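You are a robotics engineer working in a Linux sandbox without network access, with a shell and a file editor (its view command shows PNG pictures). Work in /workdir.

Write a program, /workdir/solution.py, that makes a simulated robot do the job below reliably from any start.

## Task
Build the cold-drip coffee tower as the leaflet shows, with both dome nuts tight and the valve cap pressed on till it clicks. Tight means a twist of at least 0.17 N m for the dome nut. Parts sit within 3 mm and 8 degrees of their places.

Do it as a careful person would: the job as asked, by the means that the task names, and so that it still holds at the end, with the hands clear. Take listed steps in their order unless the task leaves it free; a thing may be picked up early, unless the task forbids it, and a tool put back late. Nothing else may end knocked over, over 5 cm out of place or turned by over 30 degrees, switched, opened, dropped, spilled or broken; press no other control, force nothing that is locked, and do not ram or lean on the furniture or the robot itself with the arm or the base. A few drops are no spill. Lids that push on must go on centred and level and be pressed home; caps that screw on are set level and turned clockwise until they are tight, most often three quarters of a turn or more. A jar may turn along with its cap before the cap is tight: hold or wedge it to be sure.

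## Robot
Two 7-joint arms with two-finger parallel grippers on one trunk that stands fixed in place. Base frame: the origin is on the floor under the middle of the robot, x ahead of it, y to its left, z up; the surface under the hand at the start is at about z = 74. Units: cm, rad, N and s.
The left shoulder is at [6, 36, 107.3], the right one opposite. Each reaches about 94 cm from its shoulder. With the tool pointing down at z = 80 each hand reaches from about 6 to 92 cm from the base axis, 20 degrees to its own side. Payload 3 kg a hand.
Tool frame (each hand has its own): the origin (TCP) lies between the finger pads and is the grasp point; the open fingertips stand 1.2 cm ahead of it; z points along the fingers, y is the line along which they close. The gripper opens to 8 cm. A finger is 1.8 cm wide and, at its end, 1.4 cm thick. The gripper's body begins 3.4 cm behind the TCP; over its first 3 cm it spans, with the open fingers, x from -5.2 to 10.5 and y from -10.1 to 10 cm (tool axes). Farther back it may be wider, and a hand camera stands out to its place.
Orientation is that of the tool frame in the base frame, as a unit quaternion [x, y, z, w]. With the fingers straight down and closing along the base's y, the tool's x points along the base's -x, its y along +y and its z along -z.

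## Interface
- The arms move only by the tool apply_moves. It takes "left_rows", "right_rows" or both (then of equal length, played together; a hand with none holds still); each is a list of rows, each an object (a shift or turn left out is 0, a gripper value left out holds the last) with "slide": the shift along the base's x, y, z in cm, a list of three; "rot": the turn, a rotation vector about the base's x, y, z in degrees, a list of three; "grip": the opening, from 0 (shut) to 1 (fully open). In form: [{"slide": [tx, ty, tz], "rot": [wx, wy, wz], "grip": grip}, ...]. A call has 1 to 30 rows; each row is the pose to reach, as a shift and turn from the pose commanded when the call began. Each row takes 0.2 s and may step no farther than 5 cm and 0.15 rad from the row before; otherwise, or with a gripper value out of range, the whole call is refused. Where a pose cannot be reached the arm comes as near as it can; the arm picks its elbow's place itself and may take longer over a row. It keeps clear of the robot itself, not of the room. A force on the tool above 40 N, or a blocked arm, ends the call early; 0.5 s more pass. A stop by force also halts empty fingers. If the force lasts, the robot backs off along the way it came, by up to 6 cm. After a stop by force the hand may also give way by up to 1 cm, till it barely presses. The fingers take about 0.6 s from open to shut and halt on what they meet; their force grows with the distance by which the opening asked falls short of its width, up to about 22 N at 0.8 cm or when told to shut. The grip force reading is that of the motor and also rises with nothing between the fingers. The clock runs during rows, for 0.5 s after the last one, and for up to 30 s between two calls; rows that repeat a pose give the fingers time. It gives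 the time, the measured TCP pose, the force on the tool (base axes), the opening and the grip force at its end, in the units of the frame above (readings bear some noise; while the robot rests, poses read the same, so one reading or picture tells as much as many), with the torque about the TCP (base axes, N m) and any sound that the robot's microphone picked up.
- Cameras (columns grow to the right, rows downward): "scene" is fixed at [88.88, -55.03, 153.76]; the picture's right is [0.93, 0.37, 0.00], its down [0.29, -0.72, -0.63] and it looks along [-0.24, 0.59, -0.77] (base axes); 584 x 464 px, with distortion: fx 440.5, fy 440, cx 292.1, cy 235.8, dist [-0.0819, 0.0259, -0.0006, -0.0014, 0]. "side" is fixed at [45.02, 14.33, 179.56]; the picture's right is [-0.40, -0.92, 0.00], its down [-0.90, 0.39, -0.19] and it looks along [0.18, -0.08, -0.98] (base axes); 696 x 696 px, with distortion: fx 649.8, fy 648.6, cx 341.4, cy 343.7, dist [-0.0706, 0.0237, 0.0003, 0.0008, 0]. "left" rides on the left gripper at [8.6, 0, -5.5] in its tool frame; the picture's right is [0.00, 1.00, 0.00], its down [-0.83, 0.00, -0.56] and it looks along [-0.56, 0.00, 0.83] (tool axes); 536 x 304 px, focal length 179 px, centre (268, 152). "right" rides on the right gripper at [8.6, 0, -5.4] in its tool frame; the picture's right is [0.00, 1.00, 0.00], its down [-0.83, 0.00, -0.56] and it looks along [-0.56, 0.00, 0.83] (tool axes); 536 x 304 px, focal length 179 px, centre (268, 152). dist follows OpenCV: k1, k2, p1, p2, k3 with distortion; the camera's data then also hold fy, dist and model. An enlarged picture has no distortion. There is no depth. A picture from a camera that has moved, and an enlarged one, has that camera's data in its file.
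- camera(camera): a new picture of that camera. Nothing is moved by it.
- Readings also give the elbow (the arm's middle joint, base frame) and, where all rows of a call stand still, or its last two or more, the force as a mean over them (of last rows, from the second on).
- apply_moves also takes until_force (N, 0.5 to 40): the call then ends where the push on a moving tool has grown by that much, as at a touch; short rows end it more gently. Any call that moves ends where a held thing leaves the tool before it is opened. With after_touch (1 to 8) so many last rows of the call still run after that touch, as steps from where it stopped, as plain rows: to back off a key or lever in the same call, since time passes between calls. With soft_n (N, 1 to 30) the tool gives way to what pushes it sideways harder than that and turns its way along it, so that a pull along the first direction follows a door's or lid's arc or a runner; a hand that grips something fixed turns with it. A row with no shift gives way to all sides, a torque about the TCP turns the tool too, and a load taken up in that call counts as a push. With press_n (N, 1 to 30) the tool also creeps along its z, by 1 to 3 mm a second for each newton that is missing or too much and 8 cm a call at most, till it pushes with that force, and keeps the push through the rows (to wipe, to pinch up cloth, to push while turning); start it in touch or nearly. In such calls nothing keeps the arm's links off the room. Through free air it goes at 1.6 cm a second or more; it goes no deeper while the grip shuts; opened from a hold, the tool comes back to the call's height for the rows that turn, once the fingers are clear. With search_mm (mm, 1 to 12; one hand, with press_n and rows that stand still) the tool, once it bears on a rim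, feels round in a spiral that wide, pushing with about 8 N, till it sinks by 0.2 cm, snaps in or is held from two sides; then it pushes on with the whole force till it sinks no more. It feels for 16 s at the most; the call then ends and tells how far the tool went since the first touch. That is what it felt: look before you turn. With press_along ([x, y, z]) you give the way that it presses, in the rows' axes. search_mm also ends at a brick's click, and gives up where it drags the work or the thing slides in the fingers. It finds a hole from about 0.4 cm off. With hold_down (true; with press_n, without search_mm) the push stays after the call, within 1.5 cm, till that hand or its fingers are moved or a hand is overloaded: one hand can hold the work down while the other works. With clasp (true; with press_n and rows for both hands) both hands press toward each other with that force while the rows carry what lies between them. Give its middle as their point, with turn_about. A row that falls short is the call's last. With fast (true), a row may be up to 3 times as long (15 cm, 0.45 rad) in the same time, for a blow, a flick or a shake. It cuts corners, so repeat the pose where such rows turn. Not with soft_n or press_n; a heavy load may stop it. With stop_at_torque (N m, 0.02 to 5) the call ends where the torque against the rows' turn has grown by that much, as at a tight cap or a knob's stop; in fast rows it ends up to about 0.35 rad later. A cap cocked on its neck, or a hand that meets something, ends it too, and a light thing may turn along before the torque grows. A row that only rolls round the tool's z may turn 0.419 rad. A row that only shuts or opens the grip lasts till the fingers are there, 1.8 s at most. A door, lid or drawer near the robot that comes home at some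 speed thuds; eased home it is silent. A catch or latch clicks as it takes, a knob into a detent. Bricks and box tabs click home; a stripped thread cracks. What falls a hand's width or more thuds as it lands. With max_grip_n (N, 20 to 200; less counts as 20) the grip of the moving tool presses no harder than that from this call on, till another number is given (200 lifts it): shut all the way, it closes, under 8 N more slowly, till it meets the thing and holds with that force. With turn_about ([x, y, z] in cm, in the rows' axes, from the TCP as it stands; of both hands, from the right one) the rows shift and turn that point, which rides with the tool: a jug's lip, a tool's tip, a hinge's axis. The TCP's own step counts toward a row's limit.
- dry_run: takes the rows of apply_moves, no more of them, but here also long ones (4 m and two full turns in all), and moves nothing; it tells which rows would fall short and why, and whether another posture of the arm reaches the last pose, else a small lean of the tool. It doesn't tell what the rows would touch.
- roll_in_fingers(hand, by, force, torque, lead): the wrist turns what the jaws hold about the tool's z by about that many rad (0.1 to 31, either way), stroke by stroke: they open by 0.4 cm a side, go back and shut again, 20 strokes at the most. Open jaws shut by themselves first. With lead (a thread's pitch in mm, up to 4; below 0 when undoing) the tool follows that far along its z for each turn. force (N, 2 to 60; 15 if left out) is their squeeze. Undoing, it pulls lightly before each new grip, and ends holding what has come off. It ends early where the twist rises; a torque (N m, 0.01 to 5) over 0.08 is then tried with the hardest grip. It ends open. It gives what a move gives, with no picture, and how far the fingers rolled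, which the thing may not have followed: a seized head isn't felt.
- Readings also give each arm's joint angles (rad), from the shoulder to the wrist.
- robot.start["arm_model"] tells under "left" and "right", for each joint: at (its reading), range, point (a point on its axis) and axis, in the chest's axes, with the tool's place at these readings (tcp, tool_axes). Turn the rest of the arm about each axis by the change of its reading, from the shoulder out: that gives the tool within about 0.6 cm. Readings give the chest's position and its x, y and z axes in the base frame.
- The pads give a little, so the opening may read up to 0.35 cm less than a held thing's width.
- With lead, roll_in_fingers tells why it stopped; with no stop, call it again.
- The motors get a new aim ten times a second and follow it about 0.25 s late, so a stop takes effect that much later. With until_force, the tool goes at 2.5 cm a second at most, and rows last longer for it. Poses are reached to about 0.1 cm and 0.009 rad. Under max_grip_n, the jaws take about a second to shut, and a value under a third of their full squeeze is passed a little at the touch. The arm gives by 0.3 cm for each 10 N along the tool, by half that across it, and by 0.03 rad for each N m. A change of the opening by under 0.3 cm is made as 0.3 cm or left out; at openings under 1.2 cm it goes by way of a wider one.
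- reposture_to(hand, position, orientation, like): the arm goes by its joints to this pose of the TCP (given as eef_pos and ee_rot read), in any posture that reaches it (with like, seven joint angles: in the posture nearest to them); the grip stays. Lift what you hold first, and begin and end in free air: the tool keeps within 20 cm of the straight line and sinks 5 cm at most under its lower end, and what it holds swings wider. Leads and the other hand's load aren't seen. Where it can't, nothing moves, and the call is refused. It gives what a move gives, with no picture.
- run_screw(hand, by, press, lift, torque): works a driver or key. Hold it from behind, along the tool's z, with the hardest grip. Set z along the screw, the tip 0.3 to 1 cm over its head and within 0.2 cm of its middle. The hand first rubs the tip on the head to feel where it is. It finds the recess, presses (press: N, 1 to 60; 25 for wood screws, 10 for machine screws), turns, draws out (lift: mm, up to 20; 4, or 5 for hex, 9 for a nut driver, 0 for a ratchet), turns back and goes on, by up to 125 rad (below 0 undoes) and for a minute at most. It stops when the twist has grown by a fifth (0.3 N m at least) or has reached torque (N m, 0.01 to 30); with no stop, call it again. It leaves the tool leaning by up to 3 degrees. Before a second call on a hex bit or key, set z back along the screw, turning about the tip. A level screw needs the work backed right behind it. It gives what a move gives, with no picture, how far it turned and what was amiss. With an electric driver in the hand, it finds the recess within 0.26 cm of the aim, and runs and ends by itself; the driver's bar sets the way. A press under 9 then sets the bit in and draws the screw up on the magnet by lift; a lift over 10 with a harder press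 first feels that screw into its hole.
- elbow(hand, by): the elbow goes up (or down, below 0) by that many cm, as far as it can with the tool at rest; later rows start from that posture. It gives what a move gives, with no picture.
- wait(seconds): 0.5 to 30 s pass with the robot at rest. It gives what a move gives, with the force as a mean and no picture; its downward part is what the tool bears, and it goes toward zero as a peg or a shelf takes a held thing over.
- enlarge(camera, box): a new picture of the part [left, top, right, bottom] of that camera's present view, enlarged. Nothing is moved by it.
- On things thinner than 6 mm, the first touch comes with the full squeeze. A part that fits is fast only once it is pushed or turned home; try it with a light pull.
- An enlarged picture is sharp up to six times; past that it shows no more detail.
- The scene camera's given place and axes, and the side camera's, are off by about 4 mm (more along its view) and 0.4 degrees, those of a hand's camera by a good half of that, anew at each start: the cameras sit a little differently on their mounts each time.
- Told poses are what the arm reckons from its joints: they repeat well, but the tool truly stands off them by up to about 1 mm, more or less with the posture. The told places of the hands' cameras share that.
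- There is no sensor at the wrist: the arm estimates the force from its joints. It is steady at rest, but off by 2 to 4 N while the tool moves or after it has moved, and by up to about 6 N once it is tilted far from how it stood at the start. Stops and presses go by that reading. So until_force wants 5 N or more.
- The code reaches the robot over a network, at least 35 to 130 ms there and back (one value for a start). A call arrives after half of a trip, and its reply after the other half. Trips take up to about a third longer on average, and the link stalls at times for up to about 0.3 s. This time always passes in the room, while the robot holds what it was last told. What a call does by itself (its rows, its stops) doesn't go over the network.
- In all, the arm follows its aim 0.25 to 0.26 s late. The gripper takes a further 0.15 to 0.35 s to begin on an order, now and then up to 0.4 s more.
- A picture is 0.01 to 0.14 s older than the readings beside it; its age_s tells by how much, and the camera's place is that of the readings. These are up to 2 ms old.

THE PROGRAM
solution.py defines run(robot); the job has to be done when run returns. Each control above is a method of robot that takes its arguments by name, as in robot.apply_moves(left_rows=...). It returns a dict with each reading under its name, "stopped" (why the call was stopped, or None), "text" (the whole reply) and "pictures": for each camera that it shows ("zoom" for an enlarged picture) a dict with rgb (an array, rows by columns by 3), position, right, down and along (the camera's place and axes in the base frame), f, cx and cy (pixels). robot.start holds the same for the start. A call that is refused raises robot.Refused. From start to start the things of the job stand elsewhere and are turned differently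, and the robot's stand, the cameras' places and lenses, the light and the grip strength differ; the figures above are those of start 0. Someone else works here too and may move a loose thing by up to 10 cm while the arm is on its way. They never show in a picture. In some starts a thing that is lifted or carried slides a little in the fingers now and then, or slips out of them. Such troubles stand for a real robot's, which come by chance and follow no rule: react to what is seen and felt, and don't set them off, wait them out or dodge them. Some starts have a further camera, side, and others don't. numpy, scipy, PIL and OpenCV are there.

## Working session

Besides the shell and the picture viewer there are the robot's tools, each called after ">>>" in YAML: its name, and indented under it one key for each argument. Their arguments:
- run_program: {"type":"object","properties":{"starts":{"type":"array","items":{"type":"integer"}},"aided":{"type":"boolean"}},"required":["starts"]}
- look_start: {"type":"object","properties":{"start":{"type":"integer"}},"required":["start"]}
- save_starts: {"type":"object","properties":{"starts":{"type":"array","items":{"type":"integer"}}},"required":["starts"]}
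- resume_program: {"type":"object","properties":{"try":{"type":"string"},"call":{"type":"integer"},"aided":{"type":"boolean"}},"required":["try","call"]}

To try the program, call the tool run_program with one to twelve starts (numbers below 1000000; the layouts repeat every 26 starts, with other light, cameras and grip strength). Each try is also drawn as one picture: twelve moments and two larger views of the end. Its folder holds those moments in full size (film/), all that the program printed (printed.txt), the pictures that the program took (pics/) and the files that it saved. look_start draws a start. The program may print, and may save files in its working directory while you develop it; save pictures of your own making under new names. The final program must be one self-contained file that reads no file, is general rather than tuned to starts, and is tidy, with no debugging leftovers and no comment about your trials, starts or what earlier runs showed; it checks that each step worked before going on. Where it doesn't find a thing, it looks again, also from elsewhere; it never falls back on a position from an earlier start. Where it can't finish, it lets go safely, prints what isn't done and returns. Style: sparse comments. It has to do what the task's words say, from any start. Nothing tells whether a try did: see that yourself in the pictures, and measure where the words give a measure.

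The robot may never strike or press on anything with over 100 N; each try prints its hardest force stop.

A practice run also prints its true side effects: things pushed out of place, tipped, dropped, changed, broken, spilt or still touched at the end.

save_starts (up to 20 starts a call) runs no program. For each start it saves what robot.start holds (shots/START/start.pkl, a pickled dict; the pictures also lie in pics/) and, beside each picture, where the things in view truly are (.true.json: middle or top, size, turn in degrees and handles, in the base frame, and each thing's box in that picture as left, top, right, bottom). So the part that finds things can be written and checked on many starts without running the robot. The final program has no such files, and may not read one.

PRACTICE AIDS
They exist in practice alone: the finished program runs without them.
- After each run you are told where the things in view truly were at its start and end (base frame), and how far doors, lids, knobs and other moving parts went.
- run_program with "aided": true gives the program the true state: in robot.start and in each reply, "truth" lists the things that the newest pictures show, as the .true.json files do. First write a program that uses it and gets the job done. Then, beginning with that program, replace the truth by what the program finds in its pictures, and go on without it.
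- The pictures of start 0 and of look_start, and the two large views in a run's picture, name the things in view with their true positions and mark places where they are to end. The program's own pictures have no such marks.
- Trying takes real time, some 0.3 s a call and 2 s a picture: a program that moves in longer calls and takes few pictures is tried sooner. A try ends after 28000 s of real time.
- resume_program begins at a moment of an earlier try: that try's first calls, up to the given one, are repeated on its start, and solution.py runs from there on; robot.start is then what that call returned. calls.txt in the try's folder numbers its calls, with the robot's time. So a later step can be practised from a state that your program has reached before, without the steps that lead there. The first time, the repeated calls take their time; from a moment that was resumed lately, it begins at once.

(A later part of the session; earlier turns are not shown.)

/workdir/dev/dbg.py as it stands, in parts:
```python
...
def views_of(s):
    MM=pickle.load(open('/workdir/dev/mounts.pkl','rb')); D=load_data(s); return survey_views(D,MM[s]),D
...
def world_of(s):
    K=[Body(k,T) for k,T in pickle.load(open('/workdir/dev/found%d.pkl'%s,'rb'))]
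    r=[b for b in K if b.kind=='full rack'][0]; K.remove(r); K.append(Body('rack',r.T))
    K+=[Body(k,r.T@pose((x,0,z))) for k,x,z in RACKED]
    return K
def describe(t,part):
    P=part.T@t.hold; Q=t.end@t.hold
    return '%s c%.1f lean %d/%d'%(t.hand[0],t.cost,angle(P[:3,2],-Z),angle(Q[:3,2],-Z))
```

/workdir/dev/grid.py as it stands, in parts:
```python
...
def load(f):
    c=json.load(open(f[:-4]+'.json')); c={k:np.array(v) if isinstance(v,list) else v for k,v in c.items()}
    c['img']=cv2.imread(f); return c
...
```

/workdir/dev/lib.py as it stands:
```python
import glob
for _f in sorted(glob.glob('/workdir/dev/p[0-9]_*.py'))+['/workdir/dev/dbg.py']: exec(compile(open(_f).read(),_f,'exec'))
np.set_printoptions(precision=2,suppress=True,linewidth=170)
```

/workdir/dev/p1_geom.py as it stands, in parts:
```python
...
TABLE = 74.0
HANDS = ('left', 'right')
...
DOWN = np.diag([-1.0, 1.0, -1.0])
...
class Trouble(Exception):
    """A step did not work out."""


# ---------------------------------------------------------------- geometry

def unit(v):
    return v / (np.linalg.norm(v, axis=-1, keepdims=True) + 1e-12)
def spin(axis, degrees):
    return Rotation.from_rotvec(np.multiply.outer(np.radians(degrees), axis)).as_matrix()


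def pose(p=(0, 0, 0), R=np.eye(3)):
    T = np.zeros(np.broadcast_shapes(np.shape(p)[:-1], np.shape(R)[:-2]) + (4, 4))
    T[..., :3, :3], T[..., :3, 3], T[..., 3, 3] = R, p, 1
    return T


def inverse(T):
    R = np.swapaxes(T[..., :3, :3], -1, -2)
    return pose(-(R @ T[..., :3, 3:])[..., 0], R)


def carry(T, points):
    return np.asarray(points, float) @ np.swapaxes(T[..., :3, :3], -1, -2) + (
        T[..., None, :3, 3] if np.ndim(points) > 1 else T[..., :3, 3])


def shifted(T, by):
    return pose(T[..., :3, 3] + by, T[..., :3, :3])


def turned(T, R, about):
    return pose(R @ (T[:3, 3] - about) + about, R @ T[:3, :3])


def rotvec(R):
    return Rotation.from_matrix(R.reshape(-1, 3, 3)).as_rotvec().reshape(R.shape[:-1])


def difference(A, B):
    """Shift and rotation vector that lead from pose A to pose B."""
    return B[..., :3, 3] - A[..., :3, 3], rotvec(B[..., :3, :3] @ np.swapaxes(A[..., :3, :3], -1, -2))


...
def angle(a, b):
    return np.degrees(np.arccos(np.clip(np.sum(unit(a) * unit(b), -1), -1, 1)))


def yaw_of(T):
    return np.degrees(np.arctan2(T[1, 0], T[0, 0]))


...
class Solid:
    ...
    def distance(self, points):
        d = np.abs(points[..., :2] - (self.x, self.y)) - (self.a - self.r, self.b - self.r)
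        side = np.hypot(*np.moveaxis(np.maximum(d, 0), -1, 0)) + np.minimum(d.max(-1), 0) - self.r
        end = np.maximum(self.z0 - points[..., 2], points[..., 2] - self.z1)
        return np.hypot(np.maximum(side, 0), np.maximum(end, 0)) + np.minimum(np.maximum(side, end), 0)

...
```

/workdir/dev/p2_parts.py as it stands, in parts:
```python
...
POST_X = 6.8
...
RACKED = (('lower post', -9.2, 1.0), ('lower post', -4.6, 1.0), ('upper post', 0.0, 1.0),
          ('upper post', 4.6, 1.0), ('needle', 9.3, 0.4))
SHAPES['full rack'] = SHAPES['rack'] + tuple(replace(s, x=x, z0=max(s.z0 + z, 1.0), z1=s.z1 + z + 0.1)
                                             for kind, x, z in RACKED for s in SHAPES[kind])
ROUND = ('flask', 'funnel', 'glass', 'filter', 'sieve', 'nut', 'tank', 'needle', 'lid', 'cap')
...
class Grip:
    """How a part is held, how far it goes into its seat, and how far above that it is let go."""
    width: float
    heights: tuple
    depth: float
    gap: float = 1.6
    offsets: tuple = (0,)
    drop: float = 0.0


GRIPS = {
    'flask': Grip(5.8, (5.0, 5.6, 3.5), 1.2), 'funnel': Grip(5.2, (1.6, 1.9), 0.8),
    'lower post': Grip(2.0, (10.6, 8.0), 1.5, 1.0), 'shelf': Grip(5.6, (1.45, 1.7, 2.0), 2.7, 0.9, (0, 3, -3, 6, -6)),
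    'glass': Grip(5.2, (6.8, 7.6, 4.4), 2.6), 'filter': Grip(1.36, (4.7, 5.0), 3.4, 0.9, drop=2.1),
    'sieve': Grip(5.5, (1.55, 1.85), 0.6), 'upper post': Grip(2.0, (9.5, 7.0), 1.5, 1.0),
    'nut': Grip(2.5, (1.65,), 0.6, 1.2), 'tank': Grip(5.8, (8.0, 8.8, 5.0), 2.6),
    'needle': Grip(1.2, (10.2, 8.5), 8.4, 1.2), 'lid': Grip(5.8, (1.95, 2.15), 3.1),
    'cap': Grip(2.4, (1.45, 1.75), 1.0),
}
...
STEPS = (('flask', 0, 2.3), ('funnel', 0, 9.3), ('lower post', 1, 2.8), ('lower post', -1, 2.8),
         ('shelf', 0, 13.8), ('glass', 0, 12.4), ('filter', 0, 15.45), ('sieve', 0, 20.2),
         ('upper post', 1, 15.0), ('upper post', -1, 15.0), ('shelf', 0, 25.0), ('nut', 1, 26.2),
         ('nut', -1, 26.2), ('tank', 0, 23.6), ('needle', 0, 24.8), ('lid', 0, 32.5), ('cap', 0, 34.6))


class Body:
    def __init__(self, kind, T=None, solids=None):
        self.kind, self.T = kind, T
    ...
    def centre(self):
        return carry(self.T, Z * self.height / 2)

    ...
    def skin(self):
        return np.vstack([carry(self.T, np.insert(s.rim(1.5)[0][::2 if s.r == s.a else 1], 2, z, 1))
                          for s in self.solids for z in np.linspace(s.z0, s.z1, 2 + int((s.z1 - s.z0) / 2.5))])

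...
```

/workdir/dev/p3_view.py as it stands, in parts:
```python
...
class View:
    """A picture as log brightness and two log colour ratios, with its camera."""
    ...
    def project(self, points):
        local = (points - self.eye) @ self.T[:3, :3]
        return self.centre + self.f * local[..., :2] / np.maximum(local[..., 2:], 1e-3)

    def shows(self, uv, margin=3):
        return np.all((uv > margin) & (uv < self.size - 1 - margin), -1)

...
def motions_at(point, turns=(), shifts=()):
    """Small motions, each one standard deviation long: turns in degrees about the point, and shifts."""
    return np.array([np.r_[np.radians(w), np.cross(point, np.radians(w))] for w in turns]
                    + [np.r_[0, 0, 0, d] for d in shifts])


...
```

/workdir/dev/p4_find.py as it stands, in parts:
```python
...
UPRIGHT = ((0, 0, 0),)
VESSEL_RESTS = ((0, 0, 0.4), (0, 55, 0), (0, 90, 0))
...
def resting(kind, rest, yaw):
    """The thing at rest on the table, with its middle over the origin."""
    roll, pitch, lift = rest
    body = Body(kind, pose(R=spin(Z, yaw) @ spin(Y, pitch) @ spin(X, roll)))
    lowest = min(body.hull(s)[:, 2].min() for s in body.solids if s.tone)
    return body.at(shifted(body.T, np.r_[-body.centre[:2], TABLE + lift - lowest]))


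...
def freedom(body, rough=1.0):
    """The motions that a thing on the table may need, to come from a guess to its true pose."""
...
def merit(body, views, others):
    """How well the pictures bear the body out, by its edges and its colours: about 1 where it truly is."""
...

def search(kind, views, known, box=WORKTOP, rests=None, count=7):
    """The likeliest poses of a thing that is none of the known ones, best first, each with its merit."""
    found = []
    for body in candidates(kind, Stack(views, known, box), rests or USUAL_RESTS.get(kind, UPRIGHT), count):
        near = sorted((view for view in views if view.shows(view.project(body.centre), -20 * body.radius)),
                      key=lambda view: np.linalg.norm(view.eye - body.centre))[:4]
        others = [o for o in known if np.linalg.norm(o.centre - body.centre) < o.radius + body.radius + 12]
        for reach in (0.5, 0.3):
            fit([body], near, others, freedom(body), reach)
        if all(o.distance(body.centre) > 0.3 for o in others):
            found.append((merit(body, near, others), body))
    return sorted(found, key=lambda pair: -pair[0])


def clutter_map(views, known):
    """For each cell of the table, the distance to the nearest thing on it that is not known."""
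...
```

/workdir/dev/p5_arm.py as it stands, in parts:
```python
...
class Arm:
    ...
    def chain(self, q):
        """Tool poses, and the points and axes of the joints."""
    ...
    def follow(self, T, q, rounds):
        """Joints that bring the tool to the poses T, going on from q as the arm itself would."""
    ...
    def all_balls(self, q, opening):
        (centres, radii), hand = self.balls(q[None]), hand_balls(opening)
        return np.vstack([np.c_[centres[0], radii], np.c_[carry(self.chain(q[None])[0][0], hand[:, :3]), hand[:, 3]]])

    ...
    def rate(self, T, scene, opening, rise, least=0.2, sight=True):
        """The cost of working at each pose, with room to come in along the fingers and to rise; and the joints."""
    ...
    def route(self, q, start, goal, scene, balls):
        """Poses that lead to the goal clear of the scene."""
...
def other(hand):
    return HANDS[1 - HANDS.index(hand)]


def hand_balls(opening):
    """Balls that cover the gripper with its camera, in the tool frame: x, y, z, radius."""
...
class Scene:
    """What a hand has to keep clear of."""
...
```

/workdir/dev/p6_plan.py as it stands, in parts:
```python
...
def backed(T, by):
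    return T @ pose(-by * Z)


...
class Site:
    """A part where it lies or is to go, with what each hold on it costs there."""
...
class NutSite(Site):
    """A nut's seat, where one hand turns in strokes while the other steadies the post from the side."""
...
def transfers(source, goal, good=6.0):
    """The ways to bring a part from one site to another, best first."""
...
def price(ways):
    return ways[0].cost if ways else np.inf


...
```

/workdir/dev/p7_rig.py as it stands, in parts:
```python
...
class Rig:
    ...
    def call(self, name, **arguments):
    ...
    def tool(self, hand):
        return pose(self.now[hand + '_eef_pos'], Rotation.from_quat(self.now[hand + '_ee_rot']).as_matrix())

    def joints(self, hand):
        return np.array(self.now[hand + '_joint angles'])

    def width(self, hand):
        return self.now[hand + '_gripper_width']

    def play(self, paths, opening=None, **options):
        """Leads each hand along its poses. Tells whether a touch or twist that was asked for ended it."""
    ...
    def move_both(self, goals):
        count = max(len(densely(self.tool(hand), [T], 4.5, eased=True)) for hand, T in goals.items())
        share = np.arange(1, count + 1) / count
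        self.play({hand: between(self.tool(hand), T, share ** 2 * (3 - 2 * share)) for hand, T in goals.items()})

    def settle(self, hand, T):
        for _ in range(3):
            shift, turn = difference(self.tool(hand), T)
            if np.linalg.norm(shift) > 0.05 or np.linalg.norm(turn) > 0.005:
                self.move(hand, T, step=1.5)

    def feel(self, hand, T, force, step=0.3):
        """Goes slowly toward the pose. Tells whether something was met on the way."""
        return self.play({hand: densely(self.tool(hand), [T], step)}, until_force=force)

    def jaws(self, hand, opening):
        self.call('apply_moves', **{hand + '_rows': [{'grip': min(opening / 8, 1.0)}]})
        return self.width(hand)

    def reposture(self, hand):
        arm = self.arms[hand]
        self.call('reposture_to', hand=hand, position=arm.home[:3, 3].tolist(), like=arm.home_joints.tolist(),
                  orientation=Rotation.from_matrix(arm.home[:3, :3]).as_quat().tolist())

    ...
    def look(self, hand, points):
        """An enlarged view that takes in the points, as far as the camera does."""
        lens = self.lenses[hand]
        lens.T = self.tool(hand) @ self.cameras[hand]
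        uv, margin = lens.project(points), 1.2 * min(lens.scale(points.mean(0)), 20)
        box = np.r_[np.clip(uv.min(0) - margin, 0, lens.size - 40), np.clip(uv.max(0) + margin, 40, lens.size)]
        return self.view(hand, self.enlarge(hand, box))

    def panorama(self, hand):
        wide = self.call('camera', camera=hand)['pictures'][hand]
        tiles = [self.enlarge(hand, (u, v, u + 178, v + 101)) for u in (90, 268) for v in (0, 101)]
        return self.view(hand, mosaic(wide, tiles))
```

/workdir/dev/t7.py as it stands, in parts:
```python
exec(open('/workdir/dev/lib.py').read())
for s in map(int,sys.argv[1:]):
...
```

```bash
cd /workdir; cat > dev/p8_world.py <<'E'


# ---------------------------------------------------------------- keeping track of things

SURVEY = (((46, 40), (46, -8)), ((46, 8), (46, -42)), ((66, 4), (66, -40)), ((66, 40), (66, -4)))
KIT = ('base', 'full rack', 'leaflet', 'shelf', 'shelf', 'holder', 'tank', 'glass', 'flask', 'lid', 'sieve',
       'funnel', 'filter', 'cap', 'nut', 'nut')
# Where a camera is taken to be calibrated: the tool's place from the base, its yaw and its pitch.
CALIBRATION = (((0, 4, 21), 50, 0), ((-3, -3, 21), -40, 0), ((2, 3, 21), -130, 0), ((-4, 7, 33), -90, 0),
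               ((-6, -5, 33), 0, 0), ((-12, 3, 23), 0, -25))


class World:
    """What is known of the table, and the moves that keep clear of it."""

    def __init__(self, robot):
        self.rig = Rig(robot)
        self.tower, self.loose, self.fixtures, self.missing = [], [], [], list(KIT)
        self.clutter, self.calibrated, self.held = None, False, {}

    def bodies(self, *but):
        return [body for body in self.tower + self.loose + self.fixtures if body not in but]

    def near(self, point, *but):
        return [body for body in self.bodies(*but) if np.linalg.norm(body.centre - point) < body.radius + 16]

    def scene(self, hand, *but):
        idle = other(hand)
        balls = self.rig.arms[idle].all_balls(self.rig.joints(idle), self.rig.width(idle))
        return Scene(self.bodies(*but), balls, self.clutter)

    def travel(self, hand, goal, opening=None):
        rig, balls = self.rig, hand_balls(max(opening or 0, self.rig.width(hand)))
        if hand in self.held:
            part, hold = self.held[hand]
            balls = np.vstack([balls, np.insert(part.at(inverse(hold)).skin(), 3, 0, 1)])
        for T in rig.arms[hand].route(rig.joints(hand), rig.tool(hand), goal, self.scene(hand), balls):
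            rig.move(hand, T, opening)

    def park(self, hand):
        rig, arm = self.rig, self.rig.arms[hand]
        if np.linalg.norm(difference(rig.tool(hand), arm.home)[0]) > 0.5:
            self.travel(hand, arm.home)
        if np.abs(rig.joints(hand) - arm.home_joints).max() > 0.15:
            rig.reposture(hand)

    def photograph(self, shift):
        """Views of the whole table, by hand."""
        rig, views = self.rig, {hand: [] for hand in HANDS}
        z = max([112] + [body.T[2, 3] + body.height + 6 for body in self.tower])
        rig.move_both({hand: shifted(rig.tool(hand), (z - rig.tool(hand)[2, 3]) * Z) for hand in HANDS})
        for spots in SURVEY:
            rig.move_both({hand: pose(np.r_[spot + shift, z], DOWN) for hand, spot in zip(HANDS, spots)})
            for hand in HANDS:
                views[hand].append(rig.panorama(hand))
        rig.move_both({hand: shifted(rig.arms[hand].home, (z - 112) * Z) for hand in HANDS})
        for hand in HANDS:
            self.park(hand)
        return views

    def calibrate(self, hand, base, wide):
        rig, side, close = self.rig, 1 if hand == 'left' else -1, []
        for (x, y, z), yaw, pitch in CALIBRATION:
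            T = pose(base.T[:3, 3] + (x, side * y, z), spin(Z, side * yaw) @ spin(Y, pitch) @ DOWN)
            if np.isfinite(rig.arms[hand].rate(T[None], self.scene(hand), 8.0, 0.0, least=1.5)[0][0]):
                self.travel(hand, T)
                close.append(rig.look(hand, base.skin()))
        self.park(hand)
        mount, quality = calibrate(base.at(base.T), close + wide, self.near(base.centre, base))
        if len(close) < 3 or quality < 0.45:
            raise Trouble(f'the {hand} camera could not be calibrated')
        rig.mounts[hand] = mount
        for view in wide:
            view.T = view.told @ mount

    def find(self, views):
        for kind in list(self.missing):
            found = search(kind, views, self.bodies())
            if found and found[0][0] > 0.5:
                body = found[0][1]
                self.missing.remove(kind)
                if kind == 'full rack':
                    self.fixtures.append(Body('rack', body.T))
                    self.loose += [Body(name, body.T @ pose((x, 0, z))) for name, x, z in RACKED]
                else:
                    (self.tower if kind == 'base' else self.loose if kind in GRIPS else self.fixtures).append(body)

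    def recheck(self, views):
        """Fits the loose things anew, and counts those as missing that are no longer there."""
        for body in self.loose + [body for body in self.fixtures if body.kind == 'holder']:
            if refit(body, views, self.near(body.centre, body)) < 0.5:
                (self.loose if body in self.loose else self.fixtures).remove(body)
                self.missing.append(body.kind)

    def survey(self, shift=np.zeros(2)):
        by_hand = self.photograph(shift)
        views = by_hand['left'] + by_hand['right']
        if not self.calibrated:
            self.tower, self.loose, self.fixtures, self.missing = [], [], [], list(KIT)
            self.find(views)
            if not self.tower:
                raise Trouble('the base is not to be seen')
            for hand in HANDS:
                self.calibrate(hand, self.tower[0], by_hand[hand])
            self.tower, self.loose, self.fixtures, self.missing = [], [], [], list(KIT)
            self.calibrated = True
        self.recheck(views)
        self.find(views)
        self.clutter = clutter_map(views, self.bodies())

    def track_base(self, hand):
        """Follows the base with all that stands on it, if the camera has it in view."""
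        base, lens = self.tower[0], self.rig.lenses[hand]
        lens.T = self.rig.tool(hand) @ self.rig.cameras[hand]
        if lens.shows(lens.project(base.skin())).mean() > 0.6:
            seen, view = base.at(base.T), self.rig.look(hand, base.skin())
            motions = motions_at(base.centre, [0.7 * Z], [0.2 * X, 0.2 * Y])
            if fit([seen], [view], self.near(base.centre, base) + self.in_hands(), motions, 0.5) > 0.3:
                move = seen.T @ inverse(base.T)
                for body in self.tower:
                    body.T = move @ body.T

    def in_hands(self):
        return [part.at(self.rig.tool(hand) @ inverse(hold)) for hand, (part, hold) in self.held.items()]

    def track(self, members, view):
        """Fits members of the tower, which may lean and turn a little in their seats."""
        for body in members:
            turns = [] if body.kind == 'base' else [0.8 * X, 0.8 * Y]
            turns += [] if body.kind in ROUND else [(3 if 'post' in body.kind else 1) * Z]
            seen = body.at(body.T)
            motions = motions_at(body.T[:3, 3], turns, [0.1 * X, 0.1 * Y])
            if fit([seen], [view], self.near(body.centre, body) + self.in_hands(), motions, 0.3) > 0.25:
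                body.T = seen.T

    def track_held(self, hand, view):
        """Fits the part in the fingers, where it may have slid or swung."""
        (part, hold), tool = self.held[hand], self.rig.tool(hand)
        across, closing, along = tool[:3, :3].T
        down = closing * closing[2] - Z
        motions = motions_at(tool[:3, 3], [3 * closing, 0.6 * across, 0.6 * along],
                             [0.3 * down, 0.06 * across, 0.06 * along, 0.04 * closing])
        tries = []
        for slide, swing in product((0, 0.6, 1.2), (0, 8, -8)):
            seen = part.at(shifted(turned(tool @ inverse(hold), spin(closing, swing), tool[:3, 3]), slide * down))
            share = fit([seen], [view], self.near(seen.centre), motions, 0.35)
            tries.append((share - 0.04 * slide - 0.003 * abs(swing), seen.T))
        share, part.T = max(tries, key=lambda pair: pair[0])
        if share < 0.2:
            raise Trouble(f'the {part.kind} is not seen in the fingers')
        self.held[hand] = part, inverse(part.T) @ tool


def refit(body, views, others, rough=1.0):
    """Fits a thing on the table to the nearest views that show it, and gives its merit."""
    near = sorted((view for view in views if view.shows(view.project(body.centre), -20 * body.radius)),
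                  key=lambda view: np.linalg.norm(view.eye - body.centre))[:4]
    for reach in (0.5, 0.3):
        fit([body], near, others, freedom(body, rough), reach)
    return merit(body, near, others)
E
cat > dev/p9_build.py <<'E'


# ---------------------------------------------------------------- building

HOVER = 2.5
STROKE_STOP, TIGHT = 0.27, 0.22


class Builder(World):
    def place_of(self, step):
        kind, side, z = STEPS[step]
        return Body(kind, self.tower[0].T @ pose((side * POST_X, 0, z)))

    def parents(self, step):
        return [self.tower[k] for k in PARENTS[step]]

    def seat_of(self, step, end):
        """The planned end pose, brought onto the parts that take it as they now stand."""
        place, parents = self.place_of(step), self.parents(step)
        if parents[0].kind == 'base':
            mouths, R = [place.T[:3, 3]], parents[0].T[:3, :3]
        else:
            mouths = [carry(body.T, (3.0 if place.kind == 'needle' else body.height) * Z) for body in parents]
            R = parents[0].T[:3, :3]
        yaw = np.degrees(np.arctan2(*(mouths[0] - mouths[1])[1::-1])) if place.kind == 'shelf' else yaw_of(R)
        turn = 0 if place.kind in ROUND else (yaw - yaw_of(end) + 45) % 90 - 45
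        return pose(np.r_[np.mean(mouths, 0)[:2], place.T[2, 3]], spin(Z, turn) @ end[:3, :3])

    def goal(self, step, scene, tower):
        place, grip = self.place_of(step), GRIPS[STEPS[step][0]]
        if place.kind == 'nut':
            return NutSite(self.rig.arms, place, scene, grip.depth + HOVER, tower[PARENTS[step][0]])
        return Site(self.rig.arms, place.at(shifted(place.T, grip.drop * Z)), scene, grip.depth + HOVER - grip.drop)

    def plan(self, step, tower, loose):
        """The part that is best taken for a step, its ways to its place, and that place."""
        options = []
        for part in loose:
            rest = [body for body in loose if body is not part]
            if part.kind == STEPS[step][0] and not any(covers(body, part) for body in rest):
                scene = Scene(tower + rest + self.fixtures, clutter=self.clutter)
                goal = self.goal(step, scene, tower)
                options.append((part, transfers(Site(self.rig.arms, part, scene), goal), goal))
        if not options:
            raise Lost(f'no {STEPS[step][0]} is found')
        return min(options, key=lambda option: price(option[1]))

    def awkward(self):
        """The parts that will not go straight to their places when their turn comes, with those places."""
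        tower, loose, found = list(self.tower), list(self.loose), []
        for step in range(len(tower) - 1, len(STEPS)):
            if any(part.kind == STEPS[step][0] for part in loose):
                part, ways, goal = self.plan(step, tower, loose)
                loose.remove(part)
                if price(ways) > 8:
                    found.append((part, goal, price(ways)))
            tower.append(self.place_of(step))
        return found

    def spots(self, part):
        """Poses in which the part could be put down for a while, the handiest first."""
        scene, spots = Scene(self.bodies(part), clutter=self.clutter), []
        grid = np.array([(x, y, TABLE + 1.0) for x in range(44, 74, 2) for y in range(-36, 37, 2)])
        room = np.min([body.distance(grid) for body in scene.bodies] + [scene.room(grid) + 1], 0) - part.radius
        for k in np.argsort(np.hypot(grid[:, 0] - 56, grid[:, 1] / 2) / 4 - np.minimum(room, 6)):
            if room[k] > 0.5 and len(spots) < 6 and all(np.linalg.norm(grid[k] - spot) > 11 for spot in spots):
                spots.append(grid[k])
        vessel, poses = part.kind in ('glass', 'tank'), []
        for holder in self.fixtures:
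            for x in (4.6, -4.6) if vessel and holder.kind == 'holder' else ():
                if all(body.distance(carry(holder.T, (x, 0, 6))) > 3.3 for body in self.bodies(part, holder)):
                    poses.append(holder.T @ pose((x, 0, 0.9)))
        yaws = range(0, 360, 45) if vessel else (0,) if part.kind in ROUND else (0, 45, 90, 135)
        return poses + [shifted(resting(part.kind, VESSEL_RESTS[1] if vessel else UPRIGHT[0], yaw).T, spot * (1, 1, 0))
                        for spot in spots for yaw in yaws]

    def stage(self, part, goal, now):
        """Puts a part down where it is easier to bring to its goal from, if there is such a place."""
        arms, scene = self.rig.arms, Scene(self.bodies(part), clutter=self.clutter)
        source, best = Site(arms, part, scene), (np.inf, None)
        for T in self.spots(part):
            way = transfers(source, Site(arms, part.at(T), scene))
            if price(way) < min(best[0], now - 1):
                worst = max(price(way), price(transfers(Site(arms, part.at(T), goal.scene), goal)))
                best = min(best, (worst, way[0]), key=lambda pair: pair[0])
            if best[0] < 5.5:
                break
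        if best[0] < now - 1:
            self.pick(part, best[1])
            self.put_down(best[1].hand, best[1].end)
        return best[0] < now - 1

    def pick(self, part, way):
        rig, hand, grip = self.rig, way.hand, GRIPS[part.kind]
        self.travel(hand, backed(part.T @ way.hold, BACK_OFF), grip.width + grip.gap)
        for _ in range(3):
            seen = part.at(part.T)
            if refit(seen, [rig.look(hand, part.skin())], self.near(part.centre, part), 0.7) < 0.45:
                raise Lost(f'the {part.kind} is no longer where it was')
            moved, part.T = np.abs(seen.skin() - part.skin()).max(), seen.T
            rig.settle(hand, backed(part.T @ way.hold, BACK_OFF if moved > 0.5 else BACK_OFF - 1))
            if moved <= 0.5:
                break
        if rig.feel(hand, backed(part.T @ way.hold, 0.3), 10, 0.5):
            raise Lost(f'the hand met something on its way to the {part.kind}')
        rig.settle(hand, part.T @ way.hold)
        hold = inverse(part.T) @ rig.tool(hand)
        if not -0.65 < rig.jaws(hand, 0) - grip.width < 0.2:
            raise Lost(f'the {part.kind} is not in the fingers')
        self.loose.remove(part)
        self.held[hand] = part, hold
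        rig.move(hand, shifted(rig.tool(hand), LIFT * Z), step=1.5)
        self.track_held(hand, rig.look(hand, part.at(rig.tool(hand) @ inverse(hold)).skin()))

    def release(self, hand):
        rig, (part, hold) = self.rig, self.held.pop(hand)
        part.T = rig.tool(hand) @ inverse(hold)
        self.loose.append(part)
        rig.jaws(hand, GRIPS[part.kind].width + GRIPS[part.kind].gap)
        rig.move(hand, backed(rig.tool(hand), BACK_OFF), step=1.5)

    def put_down(self, hand, end):
        rig, part = self.rig, self.held[hand][0]
        self.travel(hand, shifted(end, LIFT * Z) @ self.held[hand][1])
        self.track_held(hand, rig.look(hand, part.at(shifted(end, LIFT * Z)).skin()))
        rig.settle(hand, shifted(end, (LIFT - 1) * Z) @ self.held[hand][1])
        rig.feel(hand, shifted(end, -0.8 * Z) @ self.held[hand][1], 6)
        self.release(hand)
        refit(part, [rig.look(hand, part.skin())], self.near(part.centre, part))
        self.park(hand)

    def aim(self, hand, step, end):
        """Looks at the held part together with what takes it, and gives its end pose."""
        part, parents = self.in_hands()[0], self.parents(step)
        points = np.vstack([body.skin() for body in parents])
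        view = self.rig.look(hand, np.vstack([part.skin(), points[np.linalg.norm(points - end[:3, 3], axis=1) < 11]]))
        self.track_held(hand, view)
        if part.kind != 'shelf':
            self.track(parents, view)
        return self.seat_of(step, end)

    def insert(self, hand, step, end):
        """Brings the held part into its seat."""
        rig, grip = self.rig, GRIPS[STEPS[step][0]]

        def over(height):
            return shifted(end, height * Z) @ self.held[hand][1]

        end = self.seat_of(step, end)
        self.travel(hand, over(grip.depth + HOVER))
        self.track_base(hand)
        for attempt in range(3):
            end = self.aim(hand, step, end)
            rig.move(hand, over(grip.depth + 1.0), step=1.5)
            end = self.aim(hand, step, end)
            rig.settle(hand, over(grip.depth + 0.35))
            rig.feel(hand, over(grip.drop or -0.5), 8)
            short = (rig.tool(hand) @ inverse(self.held[hand][1]))[2, 3] - end[2, 3] - grip.drop
            if short < 0.25 + grip.stand:
                return end
            rig.move(hand, over(grip.depth + HOVER), step=1.0)
        raise Trouble(f'the {STEPS[step][0]} does not go into its seat')

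    def steady(self, hand, post, hold):
        """Takes hold of a post from the side and brings it upright and square."""
        rig, step = self.rig, self.tower.index(post) - 1
        self.travel(hand, backed(post.T @ hold, BACK_OFF), 3.6)
        self.track_base(hand)
        self.track([post], rig.look(hand, post.skin()))
        place = self.place_of(step).T
        square = place @ pose(R=spin(Z, 90 * round((yaw_of(post.T) - yaw_of(place)) / 90)))
        T = pose((post.T @ hold)[:3, 3], (square @ hold)[:3, :3])
        rig.settle(hand, backed(T, BACK_OFF - 1))
        if rig.feel(hand, T, 10, 0.5) or not 1.7 < rig.jaws(hand, 0) < 2.3:
            raise Trouble('the post is not in the fingers')
        rig.settle(hand, shifted(square @ hold, (rig.tool(hand) - square @ hold)[2, 3] * Z))
        post.T = square

    def free_turn(self, hand, axis, way):
        """How many degrees the hand can turn round the nut, anticlockwise (1) or clockwise (-1)."""
        rig, turns = self.rig, np.arange(5, 171, 5)
        path = np.array([turned(rig.tool(hand), spin(Z, way * turn), axis) for turn in turns])
        scene = self.scene(hand)
        ease, gap = rig.arms[hand].sweep(rig.joints(hand), shifted(path, -0.6 * Z), scene, hand_balls(3.7))
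        return 5 * int(np.cumprod((ease > 0) & (gap > 0.15)).sum())

    def tighten(self, hand, end):
        """Turns the nut down in strokes until it bears the twist of a tight one."""
        rig, axis, start = self.rig, carry(self.rig.tool(hand) @ inverse(self.held[hand][1]), np.zeros(3)), self.rig.tool(hand)
        forth = self.free_turn(hand, axis, -1)
        back = min(self.free_turn(hand, axis, 1), 170 - forth)
        lowest = (end @ self.held[hand][1])[2, 3] - start[2, 3]
        at = total = 0.0

        def sweep(to, opening=None, step=7.0, **options):
            turns = np.linspace(at, to, int(abs(to - at) / step) + 2)[1:]
            sunk = np.maximum(-0.05 - (total + (opening is None) * (at - turns)) / 3600, lowest)
            path = np.array([shifted(turned(start, spin(Z, turn), axis), z * Z) for turn, z in zip(turns, sunk)])
            stopped = rig.play({hand: path}, opening, **options)
            return stopped, to + np.degrees(difference(path[-1], rig.tool(hand))[1][2])

        def twist():
            return np.array([rig.call('wait', seconds=0.5)[name + '_torque'][2] for name in (hand, other(hand))])

        while total < 9 * 360:
            stopped, reached = sweep(-forth + 12, stop_at_torque=STROKE_STOP)
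            total, at = total + at - reached, reached
            if stopped or total > 7 * 360:
                at = sweep(at - 12, step=3.0)[1]
                loaded = twist()
                rig.jaws(hand, 3.7)
                if (loaded - twist()) @ (0.5, -0.5) > TIGHT and total > 4 * 360:
                    return
            rig.jaws(hand, 3.7)
            at = sweep(back, 3.7)[1]
            if not 2.25 < rig.jaws(hand, 0) < 2.7:
                raise Trouble('the nut is not in the fingers')
        raise Trouble('the nut does not get tight')

    def press_cap(self, hand, end):
        rig = self.rig
        for force in (14, 20, 26):
            if 'snap' not in rig.sounds:
                rig.feel(hand, shifted(end, -1.0 * Z) @ self.held[hand][1], force, 0.2)
        if 'snap' not in rig.sounds:
            raise Trouble('the cap did not click')

    def verify(self, hand, step, part, end):
        seen, view = part.at(end), self.rig.look(hand, part.at(end).skin())
        turns = [2 * X, 2 * Y] + ([] if part.kind in ROUND else [3 * Z])
        motions = motions_at(end[:3, 3], turns, [0.08 * X, 0.08 * Y, 0.25 * Z])
        share = fit([seen], [view], self.near(seen.centre, part), motions, 0.4)
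        part.T = seen.T
        off = seen.centre - part.at(end).centre
        if share < 0.25 or abs(off[2]) > 0.3 or np.hypot(*off[:2]) > 0.5 or angle(seen.T[:3, 2], Z) > 5:
            raise Lost(f'the {part.kind} does not sit in its place')
        part.T[2, 3] = end[2, 3]
        self.loose.remove(part)
        self.tower.append(part)

    def do_step(self, step):
        rig, kind = self.rig, STEPS[step][0]
        part, ways, goal = self.plan(step, self.tower, self.loose)
        if price(ways) > 8 and self.stage(part, goal, price(ways)):
            part, ways, goal = self.plan(step, self.tower, self.loose)
        if not ways:
            raise Trouble(f'no way is found to bring the {kind} to its place')
        way, hand = ways[0], ways[0].hand
        if kind == 'shelf':
            self.travel(hand, shifted(way.end, (GRIPS[kind].depth + HOVER) * Z) @ way.hold)
            self.track_base(hand)
            self.track(self.parents(step), rig.look(hand, np.vstack([body.skin() for body in self.parents(step)])))
            self.park(hand)
        if kind == 'nut':
            self.pick(part, way)
            self.travel(hand, rig.arms[hand].home)
            self.steady(other(hand), self.parents(step)[0], goal.steady[hand, way.pitches])
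        else:
            self.pick(part, way)
        rig.sounds = ''
        end = self.insert(hand, step, way.end)
        if kind == 'nut':
            self.tighten(hand, end)
        if kind == 'cap':
            self.press_cap(hand, end)
        self.release(hand)
        self.verify(hand, step, part, end)
        self.park(hand)
        if kind == 'nut':
            rig.jaws(other(hand), 3.6)
            rig.move(other(hand), backed(rig.tool(other(hand)), BACK_OFF), step=1.5)
            self.park(other(hand))

    def let_go(self):
        """Puts down what is held and takes both hands out of the way."""
        rig = self.rig
        for hand in HANDS:
            if hand in self.held and rig.width(hand) < 0.5 * GRIPS[self.held[hand][0].kind].width:
                self.missing.append(self.held.pop(hand)[0].kind)
            if hand in self.held:
                raise NotImplementedError
            if np.linalg.norm(difference(rig.tool(hand), rig.arms[hand].home)[0]) > 0.5:
                rig.jaws(hand, rig.width(hand) + 1.2)
                rig.move(hand, backed(rig.tool(hand), BACK_OFF), step=1.5)
            self.park(hand)

    def build(self):
        troubles, unsure, pending = 0, True, []
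        while len(self.tower) <= len(STEPS) and troubles < 6:
            try:
                if unsure:
                    self.survey()
                    unsure, pending = False, self.awkward()
                pending = [entry for entry in pending if entry[0] in self.loose and not self.stage(*entry)]
                self.do_step(len(self.tower) - 1)
            except Trouble as trouble:
                print('Trying again:', trouble)
                troubles, unsure = troubles + 1, True
                self.let_go()


def covers(upper, lower):
    """Whether a thing lies on another."""
    return upper.kind == lower.kind == 'shelf' and upper.distance(lower.skin() + 1.2 * Z).min() < -0.3


def run(robot):
    Builder(robot).build()
E
python3 - <<'E'
p='/workdir/dev/p1_geom.py'; s=open(p).read()
s=s.replace('''    """A step did not work out."""
''','''    """A step did not work out."""


class Lost(Trouble):
    """A thing is not where it was thought to be."""
''')
open(p,'w').write(s)
p='/workdir/dev/p2_parts.py'; s=open(p).read()
s=s.replace('''    drop: float = 0.0
''','''    drop: float = 0.0
    stand: float = 0.0
''')
s=s.replace("'nut': Grip(2.5, (1.65,), 0.6, 1.2)","'nut': Grip(2.5, (1.65,), 1.0, 1.2, stand=0.75)")
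s=s.replace("'cap': Grip(2.4, (1.45, 1.75), 1.0)","'cap': Grip(2.4, (1.45, 1.75), 1.0, stand=0.6)")
s=s.replace('''('lid', 0, 32.5), ('cap', 0, 34.6))
''','''('lid', 0, 32.5), ('cap', 0, 34.6))
# What each step's part is set on, counted from the base as 0.
PARENTS = ((0,), (1,), (0,), (0,), (3, 4), (5,), (6,), (6,), (3,), (4,), (9, 10), (9,), (10,), (11,), (14,),
           (15, 14), (15,))
''')
open(p,'w').write(s)
p='/workdir/dev/p4_find.py'; s=open(p).read()
old=s[s.index("        near = sorted((view for view in views if view.shows(view.project(body.centre), -20"):s.index("    return sorted(found, key=lambda pair: -pair[0])\n\n\ndef clutter")]
s=s.replace(old,"""        others = [o for o in known if np.linalg.norm(o.centre - body.centre) < o.radius + body.radius + 12]
        worth = refit(body, views, others)
        if all(o.distance(body.centre) > 0.3 for o in others):
            found.append((worth, body))
""")
q='/workdir/dev/p8_world.py'; w=open(q).read(); i=w.index("\n\ndef refit(")
s=s.replace("\n\ndef search(",w[i:]+"\n\ndef search(")
open(q,'w').write(w[:i]); open(p,'w').write(s)
E
cat > dev/hooks.py <<'E'


# ======================= development hooks
import pickle as _pk, time as _tm, sys as _sys, traceback as _tb
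np.set_printoptions(precision=2, suppress=True, linewidth=200)
_L = dict(calls=0, rig=None, fits=[], truth={}, t0=_tm.time(), quiet=0, states=[])
_NAMES={'tower base':'base','coffee flask':'flask','flask funnel':'funnel','tower shelf':'shelf','brew glass':'glass','filter disc':'filter','drip sieve':'sieve','dome nut':'nut','water tank':'tank','valve needle':'needle','tank lid':'lid','valve cap':'cap'}
def _log(*a):
    r = _L['rig']; print('[%d %.0fs]' % (_L['calls'], r.now.get('clock', 0) if r else 0), *a)
def _wrap(owner, name):
    def deco(f):
        old = globals()[name] if owner is None else getattr(owner, name)
        new = lambda *a, **k: f(old, *a, **k)
        globals().__setitem__(name, new) if owner is None else setattr(owner, name, new)
    return deco
def _err(body, view=None):
    T = [t for t in (getattr(view, 'truth', None) or []) if _NAMES.get(t['name'], t['name']) == body.kind]
    if not T: return ''
    t = min(T, key=lambda t: np.linalg.norm(body.centre - t['centre']))
    if np.linalg.norm(body.centre - t['centre']) > 6: return ''
    return 'ERR %s tilt %.1f/%d' % (body.centre - t['centre'], angle(body.T[:3, 2], Z), t['tilt']) + ('' if body.kind in ROUND else ' yaw %.1f' % ((yaw_of(body.T) - t['yaw'] + 45) % 90 - 45))
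@_wrap(Rig, 'call')
def _(old, self, name, **k):
    _L['rig'] = self; _L['calls'] += 1
    r = old(self, name, **k)
    if 'pictures' in r and r['pictures']:
        for p in r['pictures'].values(): p['no'] = _L['calls']; p['truth'] = r.get('truth')
    extra = [l[:160] for l in r.get('text', '').split('\n') if not l.startswith(('left_', 'right_', 'chest', 'clock', 'left joints', 'right joints'))]
    if name in ('apply_moves', 'reposture_to') and extra and not (len(extra) == 1 and 'asked' in extra[0]): _log('  ', name, extra)
    return r
@_wrap(Rig, 'view')
def _(old, self, hand, picture):
    v = old(self, hand, picture); v.no, v.truth, v.mount, v.hand = picture.get('no'), picture.get('truth'), self.mounts[hand], hand
    return v
@_wrap(None, 'fit')
def _(old, bodies, views, others, motions, reach=.25):
    before = [b.T.copy() for b in bodies]; s = old(bodies, views, others, motions, reach)
    if len(views) == 1 and not _L['quiet']:
        v = views[0]; _L['last'] = s
        _L['fits'].append(dict(no=v.no, mount=v.mount, screens=[(b.T, b.solids[0].y) for b in v.screens], kind=bodies[0].kind, before=before[0], after=bodies[0].T.copy(), share=s, others=[(b.kind, b.T) for b in others], motions=motions, reach=reach, by=_sys._getframe(2).f_code.co_name, truth=v.truth))
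        by = _L['fits'][-1]['by']
        if by in ('track', 'track_base', 'verify'):
            b = bodies[0]; _log('    %s %s share %.2f moved %s turn %s' % (by, b.kind, s, b.centre - b.at(before[0]).centre, np.degrees(difference(before[0], b.T)[1])), _err(b, v))
    return s
@_wrap(None, 'refit')
def _(old, body, views, others, rough=1.):
    c = body.centre; m = old(body, views, others, rough)
    if len(views) == 1: _log('    refit %s merit %.2f share %.2f moved %s' % (body.kind, m, _L.get('last', 0), body.centre - c), _err(body, views[0]))
    elif _sys._getframe(2).f_code.co_name == 'recheck': _log('    recheck %s merit %.2f moved %s' % (body.kind, m, body.centre - c))
    return m
@_wrap(None, 'search')
def _(old, kind, *a, **k):
    _L['quiet'] += 1; F = old(kind, *a, **k); _L['quiet'] -= 1
    _log('    search', kind, [(round(float(m), 2), b.centre.round(1).tolist(), int(angle(b.T[:3, 2], Z))) for m, b in F[:2]]); return F
@_wrap(None, 'calibrate')
def _(old, base, views, others):
    m, q = old(base, views, others); _log('calibrated n', len(views), 'q %.2f' % q, m[:3, 3], np.degrees(rotvec(m[:3, :3])), base.centre); return m, q
@_wrap(World, 'track_held')
def _(old, self, hand, view):
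    part, h0 = self.held[hand]; n = len(_L['fits'])
    try: old(self, hand, view)
    finally:
        h = self.held[hand][1]; R = self.rig.tool(hand)[:3, :3]; a, b = inverse(h0), inverse(h); p = inverse(h0) @ pose(h0[:3, 3])
        _log('    held %s shares %s slid(tool) %s swung %s w %.2f' % (part.kind, [int(100 * f['share']) for f in _L['fits'][n:]], carry(b, h0[:3, 3]), np.degrees(difference(a, b)[1]), self.rig.width(hand)), _err(part, view))
@_wrap(Rig, 'feel')
def _(old, self, hand, T, force, step=.3):
    s = old(self, hand, T, force, step); _log('    feel %g met %s left %s F %s' % (force, s, self.tool(hand)[:3, 3] - T[:3, 3], self.now[hand + '_wrist_force'])); return s
@_wrap(Builder, 'pick')
def _(old, self, part, way):
    _log('  pick', part.kind, part.centre, 'tilt %d' % angle(part.T[:3, 2], Z), way.hand, 'cost %.1f lean %d/%d hold %s' % (way.cost, angle((part.T @ way.hold)[:3, 2], -Z), angle((way.end @ way.hold)[:3, 2], -Z), way.hold[:3, 3]), 'to', way.end[:3, 3]); return old(self, part, way)
@_wrap(Builder, 'awkward')
def _(old, self):
    r = old(self); _log('awkward', [(p.kind, round(float(c), 1)) for p, g, c in r]); return r
def _dump(self):
    body = lambda b: (b.kind, b.T)
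    _L['states'].append(dict(call=_L['calls'], tower=list(map(body, self.tower)), loose=list(map(body, self.loose)), fixtures=list(map(body, self.fixtures)), missing=list(self.missing), mounts=dict(self.rig.mounts), clutter=self.clutter, start={k: _L['start'][k] for k in ('arm_model', 'chest position', 'chest axes')}))
@_wrap(Builder, 'do_step')
def _(old, self, step):
    _log('STEP', step, STEPS[step][0], 'real %.0f' % (_tm.time() - _L['t0'])); _dump(self)
    if step >= _STOP_AT: raise SystemError('stop')
    return old(self, step)
@_wrap(Builder, 'free_turn')
def _(old, *a):
    r = old(*a); _log('    free turn', a[-1], r); return r
@_wrap(Rig, 'play')
def _(old, self, paths, opening=None, **o):
    r = old(self, paths, opening, **o)
    if _sys._getframe(2).f_code.co_name == 'sweep' and opening is None:
        h = next(iter(paths)); n = self.now
        _log('    stroke', r, 'z %.2f w %.2f' % (n[h + '_eef_pos'][2], self.width(h)), 'F', n[h + '_wrist_force'], 'Tz', n[h + '_torque'][2], 'helper F', n[other(h) + '_wrist_force'], 'Tz', n[other(h) + '_torque'][2])
    return r
@_wrap(Builder, 'let_go')
def _(old, self):
    print(''.join(_tb.format_tb(_sys.exc_info()[2])[-3:])[-700:] if _sys.exc_info()[2] else ''); return old(self)
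@_wrap(Builder, '__init__')
def _(old, self, robot):
    if _STATE:
        import base64, zlib
        S = _pk.loads(zlib.decompress(base64.b64decode(_STATE))); _L['calls'] = S['call']
        for k, v in S['start'].items(): robot.start.setdefault(k, v)
        robot.start.update(robot.wait(seconds=.5)); _L['calls'] += 1
    _L['start'] = robot.start; old(self, robot); _L['b'] = self
    if _STATE:
        self.tower, self.loose, self.fixtures = ([Body(k, np.array(T)) for k, T in S[n]] for n in ('tower', 'loose', 'fixtures'))
        self.missing, self.rig.mounts, self.calibrated = S['missing'], {h: np.array(m) for h, m in S['mounts'].items()}, True
        self.clutter = np.frombuffer(S['clutter'][0], np.uint8).reshape(S['clutter'][1]).astype(np.float32) / 20
        real = self.survey; self.survey = lambda *a, **k: setattr(self, 'survey', real)
@_wrap(None, 'run')
def _(old, robot):
    try: old(robot)
    except BaseException: print(_tb.format_exc()[-1500:])
    finally:
        _pk.dump(dict(fits=_L['fits'], states=_L['states']), open('log.pkl', 'wb'))
        for _ in range(40): print()
        _log('END tower', len(_L['b'].tower) - 1, 'real %.0f' % (_tm.time() - _L['t0']))
E
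cat > dev/mk.py <<'E'
"""mk.py [final] | [stop=N] [try=NNN_startS step=K]"""
import sys,glob,pickle,base64,zlib,numpy as np
a=dict((x.split('=')+[''])[:2] for x in sys.argv[1:])
src=''.join(open(f).read() for f in sorted(glob.glob('/workdir/dev/p[0-9]_*.py')))
if 'final' not in a:
    st=''
    if 'try' in a:
        S=[s for s in pickle.load(open('/workdir/runs/%s/log.pkl'%a['try'],'rb'))['states'] if len(s['tower'])-1==int(a['step'])][int(a.get('n',0))]
        S=dict(S)
        for n in ('tower','loose','fixtures'): S[n]=[(k,T.tolist()) for k,T in S[n]]
        S['mounts']={h:m.tolist() for h,m in S['mounts'].items()}; c=np.uint8(np.minimum(S['clutter'],12)*20); S['clutter']=(c.tobytes(),c.shape)
        st=base64.b64encode(zlib.compress(pickle.dumps(S))).decode(); print('resume call',S['call'])
    src+='\n_STOP_AT=%s\n_STATE=%r\n'%(a.get('stop',99),st)+open('/workdir/dev/hooks.py').read()
open('/workdir/solution.py','w').write(src); compile(src,'solution.py','exec')
E
python3 dev/mk.py
```

```text
(no output)
```

```bash
cd /workdir; cat > dev/t8.py <<'E'
"""kinematic mock: whole executive without vision"""
exec(open('/workdir/dev/lib.py').read())
import traceback
VERB='-v' in sys.argv
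class Mock:
    class Refused(Exception): pass
    def __init__(s,D):
        s.start=dict(D['start']); s.A={h:Arm(s.start,h) for h in HANDS}; s.q={h:np.array(s.start[h+'_joint angles']) for h in HANDS}; s.w={h:8. for h in HANDS}; s.clock=0; s.b=None; s.notes=[]; s.turned=0
        s.start.update(s.read())
    def T(s,h): return s.A[h].chain(s.q[h][None])[0][0]
    def read(s,**k):
        r=dict(stopped=None,clock=s.clock,text='')
        for h in HANDS:
            T=s.T(h); r.update({h+'_eef_pos':T[:3,3].tolist(),h+'_ee_rot':Rotation.from_matrix(T[:3,:3]).as_quat().tolist(),h+'_joint angles':s.q[h].tolist(),h+'_gripper_width':s.w[h],h+'_torque':[0,0,(.3 if h==s.turner else -.3) if s.turned>2100 and s.w[s.turner]<3 else 0] if s.turned else [0,0,0]})
        r.update(k); return r
    def camera(s,camera):
        T=s.T(camera); R=T[:3,:3]
        return dict(pictures={camera:dict(rgb=np.zeros((304,536,3)),position=carry(T,CAMERA_AT),right=R@Y,down=R@np.cross(CAMERA_AXIS,Y),along=R@CAMERA_AXIS,f=179.3,cx=268.,cy=152.)})
    def enlarge(s,camera,box): return dict(pictures=dict(zoom=dict(s.camera(camera)['pictures'][camera],rgb=np.zeros((4,4,3)))))
    def wait(s,seconds): s.clock+=seconds; return s.read()
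    def reposture_to(s,hand,position,orientation,like): s.q[hand]=np.array(like); s.clock+=3; s.notes.append('R'); return s.read()
    def apply_moves(s,left_rows=None,right_rows=None,**o):
        for h,rows in(('left',left_rows),('right',right_rows)):
            if not rows: continue
            assert len(rows)<=30
            T0=last=s.T(h)
            for i,r in enumerate(rows):
                T=pose(T0[:3,3]+r.get('slide',0),Rotation.from_rotvec(r.get('rot',[0,0,0]),degrees=True).as_matrix()@T0[:3,:3]); d,w=difference(last,T); last=T
                assert np.linalg.norm(d)<=5 and np.linalg.norm(w)<=.15,(d,w)
                s.q[h]=s.A[h].follow(T[None],s.q[h][None],4)[0]
                if 'grip' in r:
                    s.w[h]=r['grip']*8
                    if r['grip']==0: s.w[h]=s.expect(h)
                if 'stop_at_torque' in o:
                    s.turned+=np.degrees(np.linalg.norm(w)); s.turner=h
                    if s.turned>2160: return s.read(stopped='asked')
            e=np.linalg.norm(difference(s.T(h),T)[0])
            if e>.2: s.notes.append('short %.1f'%e)
            s.clock+=(.2*len(rows)+.6)/(2 if left_rows and right_rows else 1)
        return s.read(heard='snap')
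    def expect(s,h):
        p=s.T(h)[:3,3]
        if h in s.b.held: return 2.45
        b=min(s.b.loose+s.b.tower,key=lambda b:b.distance(p)); return GRIPS[b.kind].width-.05
fit=lambda *a,**k:.6
refit=lambda *a,**k:.9
Rig.panorama=lambda self,hand:View(self.enlarge(hand,[0,0,1,1]))
calibrate=lambda b,v,o:(np.eye(4),.6)
_feel=Rig.feel
def feel(self,hand,T,force,step=.3):
    k=sys._getframe(1).f_code.co_name
    return _feel(self,hand,shifted(T,{'insert':0 if self.robot.b.held[hand][0].kind=='filter' else .5,'put_down':.8}[k]*Z) if k in('insert','put_down') else T,force,step)
Rig.feel=feel
World.track_held=lambda *a:None
_pick=Builder.pick
def pick(self,part,way):
    self.rig.robot.turned=0
    if VERB or way.cost>7 or np.linalg.norm(way.end[:2,3]-self.tower[0].T[:2,3])>8 or part.kind=='nut': self.rig.robot.notes.append('%s %s%s'%(part.kind,describe(way,part),' STAGE' if np.linalg.norm(way.end[:2,3]-self.tower[0].T[:2,3])>8 else ''))
    _pick(self,part,way)
Builder.pick=pick
_ft=Builder.free_turn
def ft(self,*a):
    r=_ft(self,*a); self.rig.robot.notes.append('t%d'%r); return r
Builder.free_turn=ft
def let_go(self): raise SystemError(traceback.format_exc()[-(1500 if VERB else 420):])
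Builder.let_go=let_go
for s in [int(a) for a in sys.argv[1:] if a.isdigit()]:
    V,D=views_of(s); K=world_of(s); C=clutter_map(V,K); M=Mock(D); B=M.b=Builder(M); t=time.time()
    def find(views,B=B,K=K):
        B.tower=[K[0]]; B.loose=[b for b in K if b.kind in GRIPS]; B.fixtures=[b for b in K[1:] if b.kind not in GRIPS]; B.missing=[]
    B.find=find; _cm=clutter_map; clutter_map=lambda *a:C
    try: B.build()
    except SystemError as e: M.notes.append(str(e))
    clutter_map=_cm
    print(s,'tower',len(B.tower)-1,'sim %.0f real %.0f'%(M.clock,time.time()-t),' | '.join(M.notes),flush=True)
E
OMP_NUM_THREADS=1 timeout 500 python3 dev/t8.py 0 -v
```

```text
Traceback (most recent call last):
  File "/workdir/dev/t8.py", line 72, in <module>
    try: B.build()
         ~~~~~~~^^
  File "/workdir/dev/p9_build.py", line 295, in build
    self.do_step(len(self.tower) - 1)
    ~~~~~~~~~~~~^^^^^^^^^^^^^^^^^^^^^
  File "/workdir/dev/p9_build.py", line 263, in do_step
    self.tighten(hand, end)
    ~~~~~~~~~~~~^^^^^^^^^^^
  File "/workdir/dev/p9_build.py", line 215, in tighten
    at = sweep(back, 3.7)[1]
         ~~~~~^^^^^^^^^^^
  File "/workdir/dev/p9_build.py", line 199, in sweep
    stopped = rig.play({hand: path}, opening, **options)
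  File "/workdir/dev/p7_rig.py", line 41, in play
    stopped = self.call('apply_moves', **rows, **options)['stopped']
              ~~~~~~~~~^^^^^^^^^^^^^^^^^^^^^^^^^^^^^^^^^^
  File "/workdir/dev/p7_rig.py", line 17, in call
    reply = getattr(self.robot, name)(**arguments)
  File "/workdir/dev/t8.py", line 29, in apply_moves
    assert np.linalg.norm(d)<=5 and np.linalg.norm(w)<=.15,(d,w)
           ^^^^^^^^^^^^^^^^^^^^^^^^^^^^^^^^^^^^^^^^^^^^^^^
AssertionError: (array([1.68, 2.65, 5.08]), array([ 0.01, -0.06,  0.11]))
```

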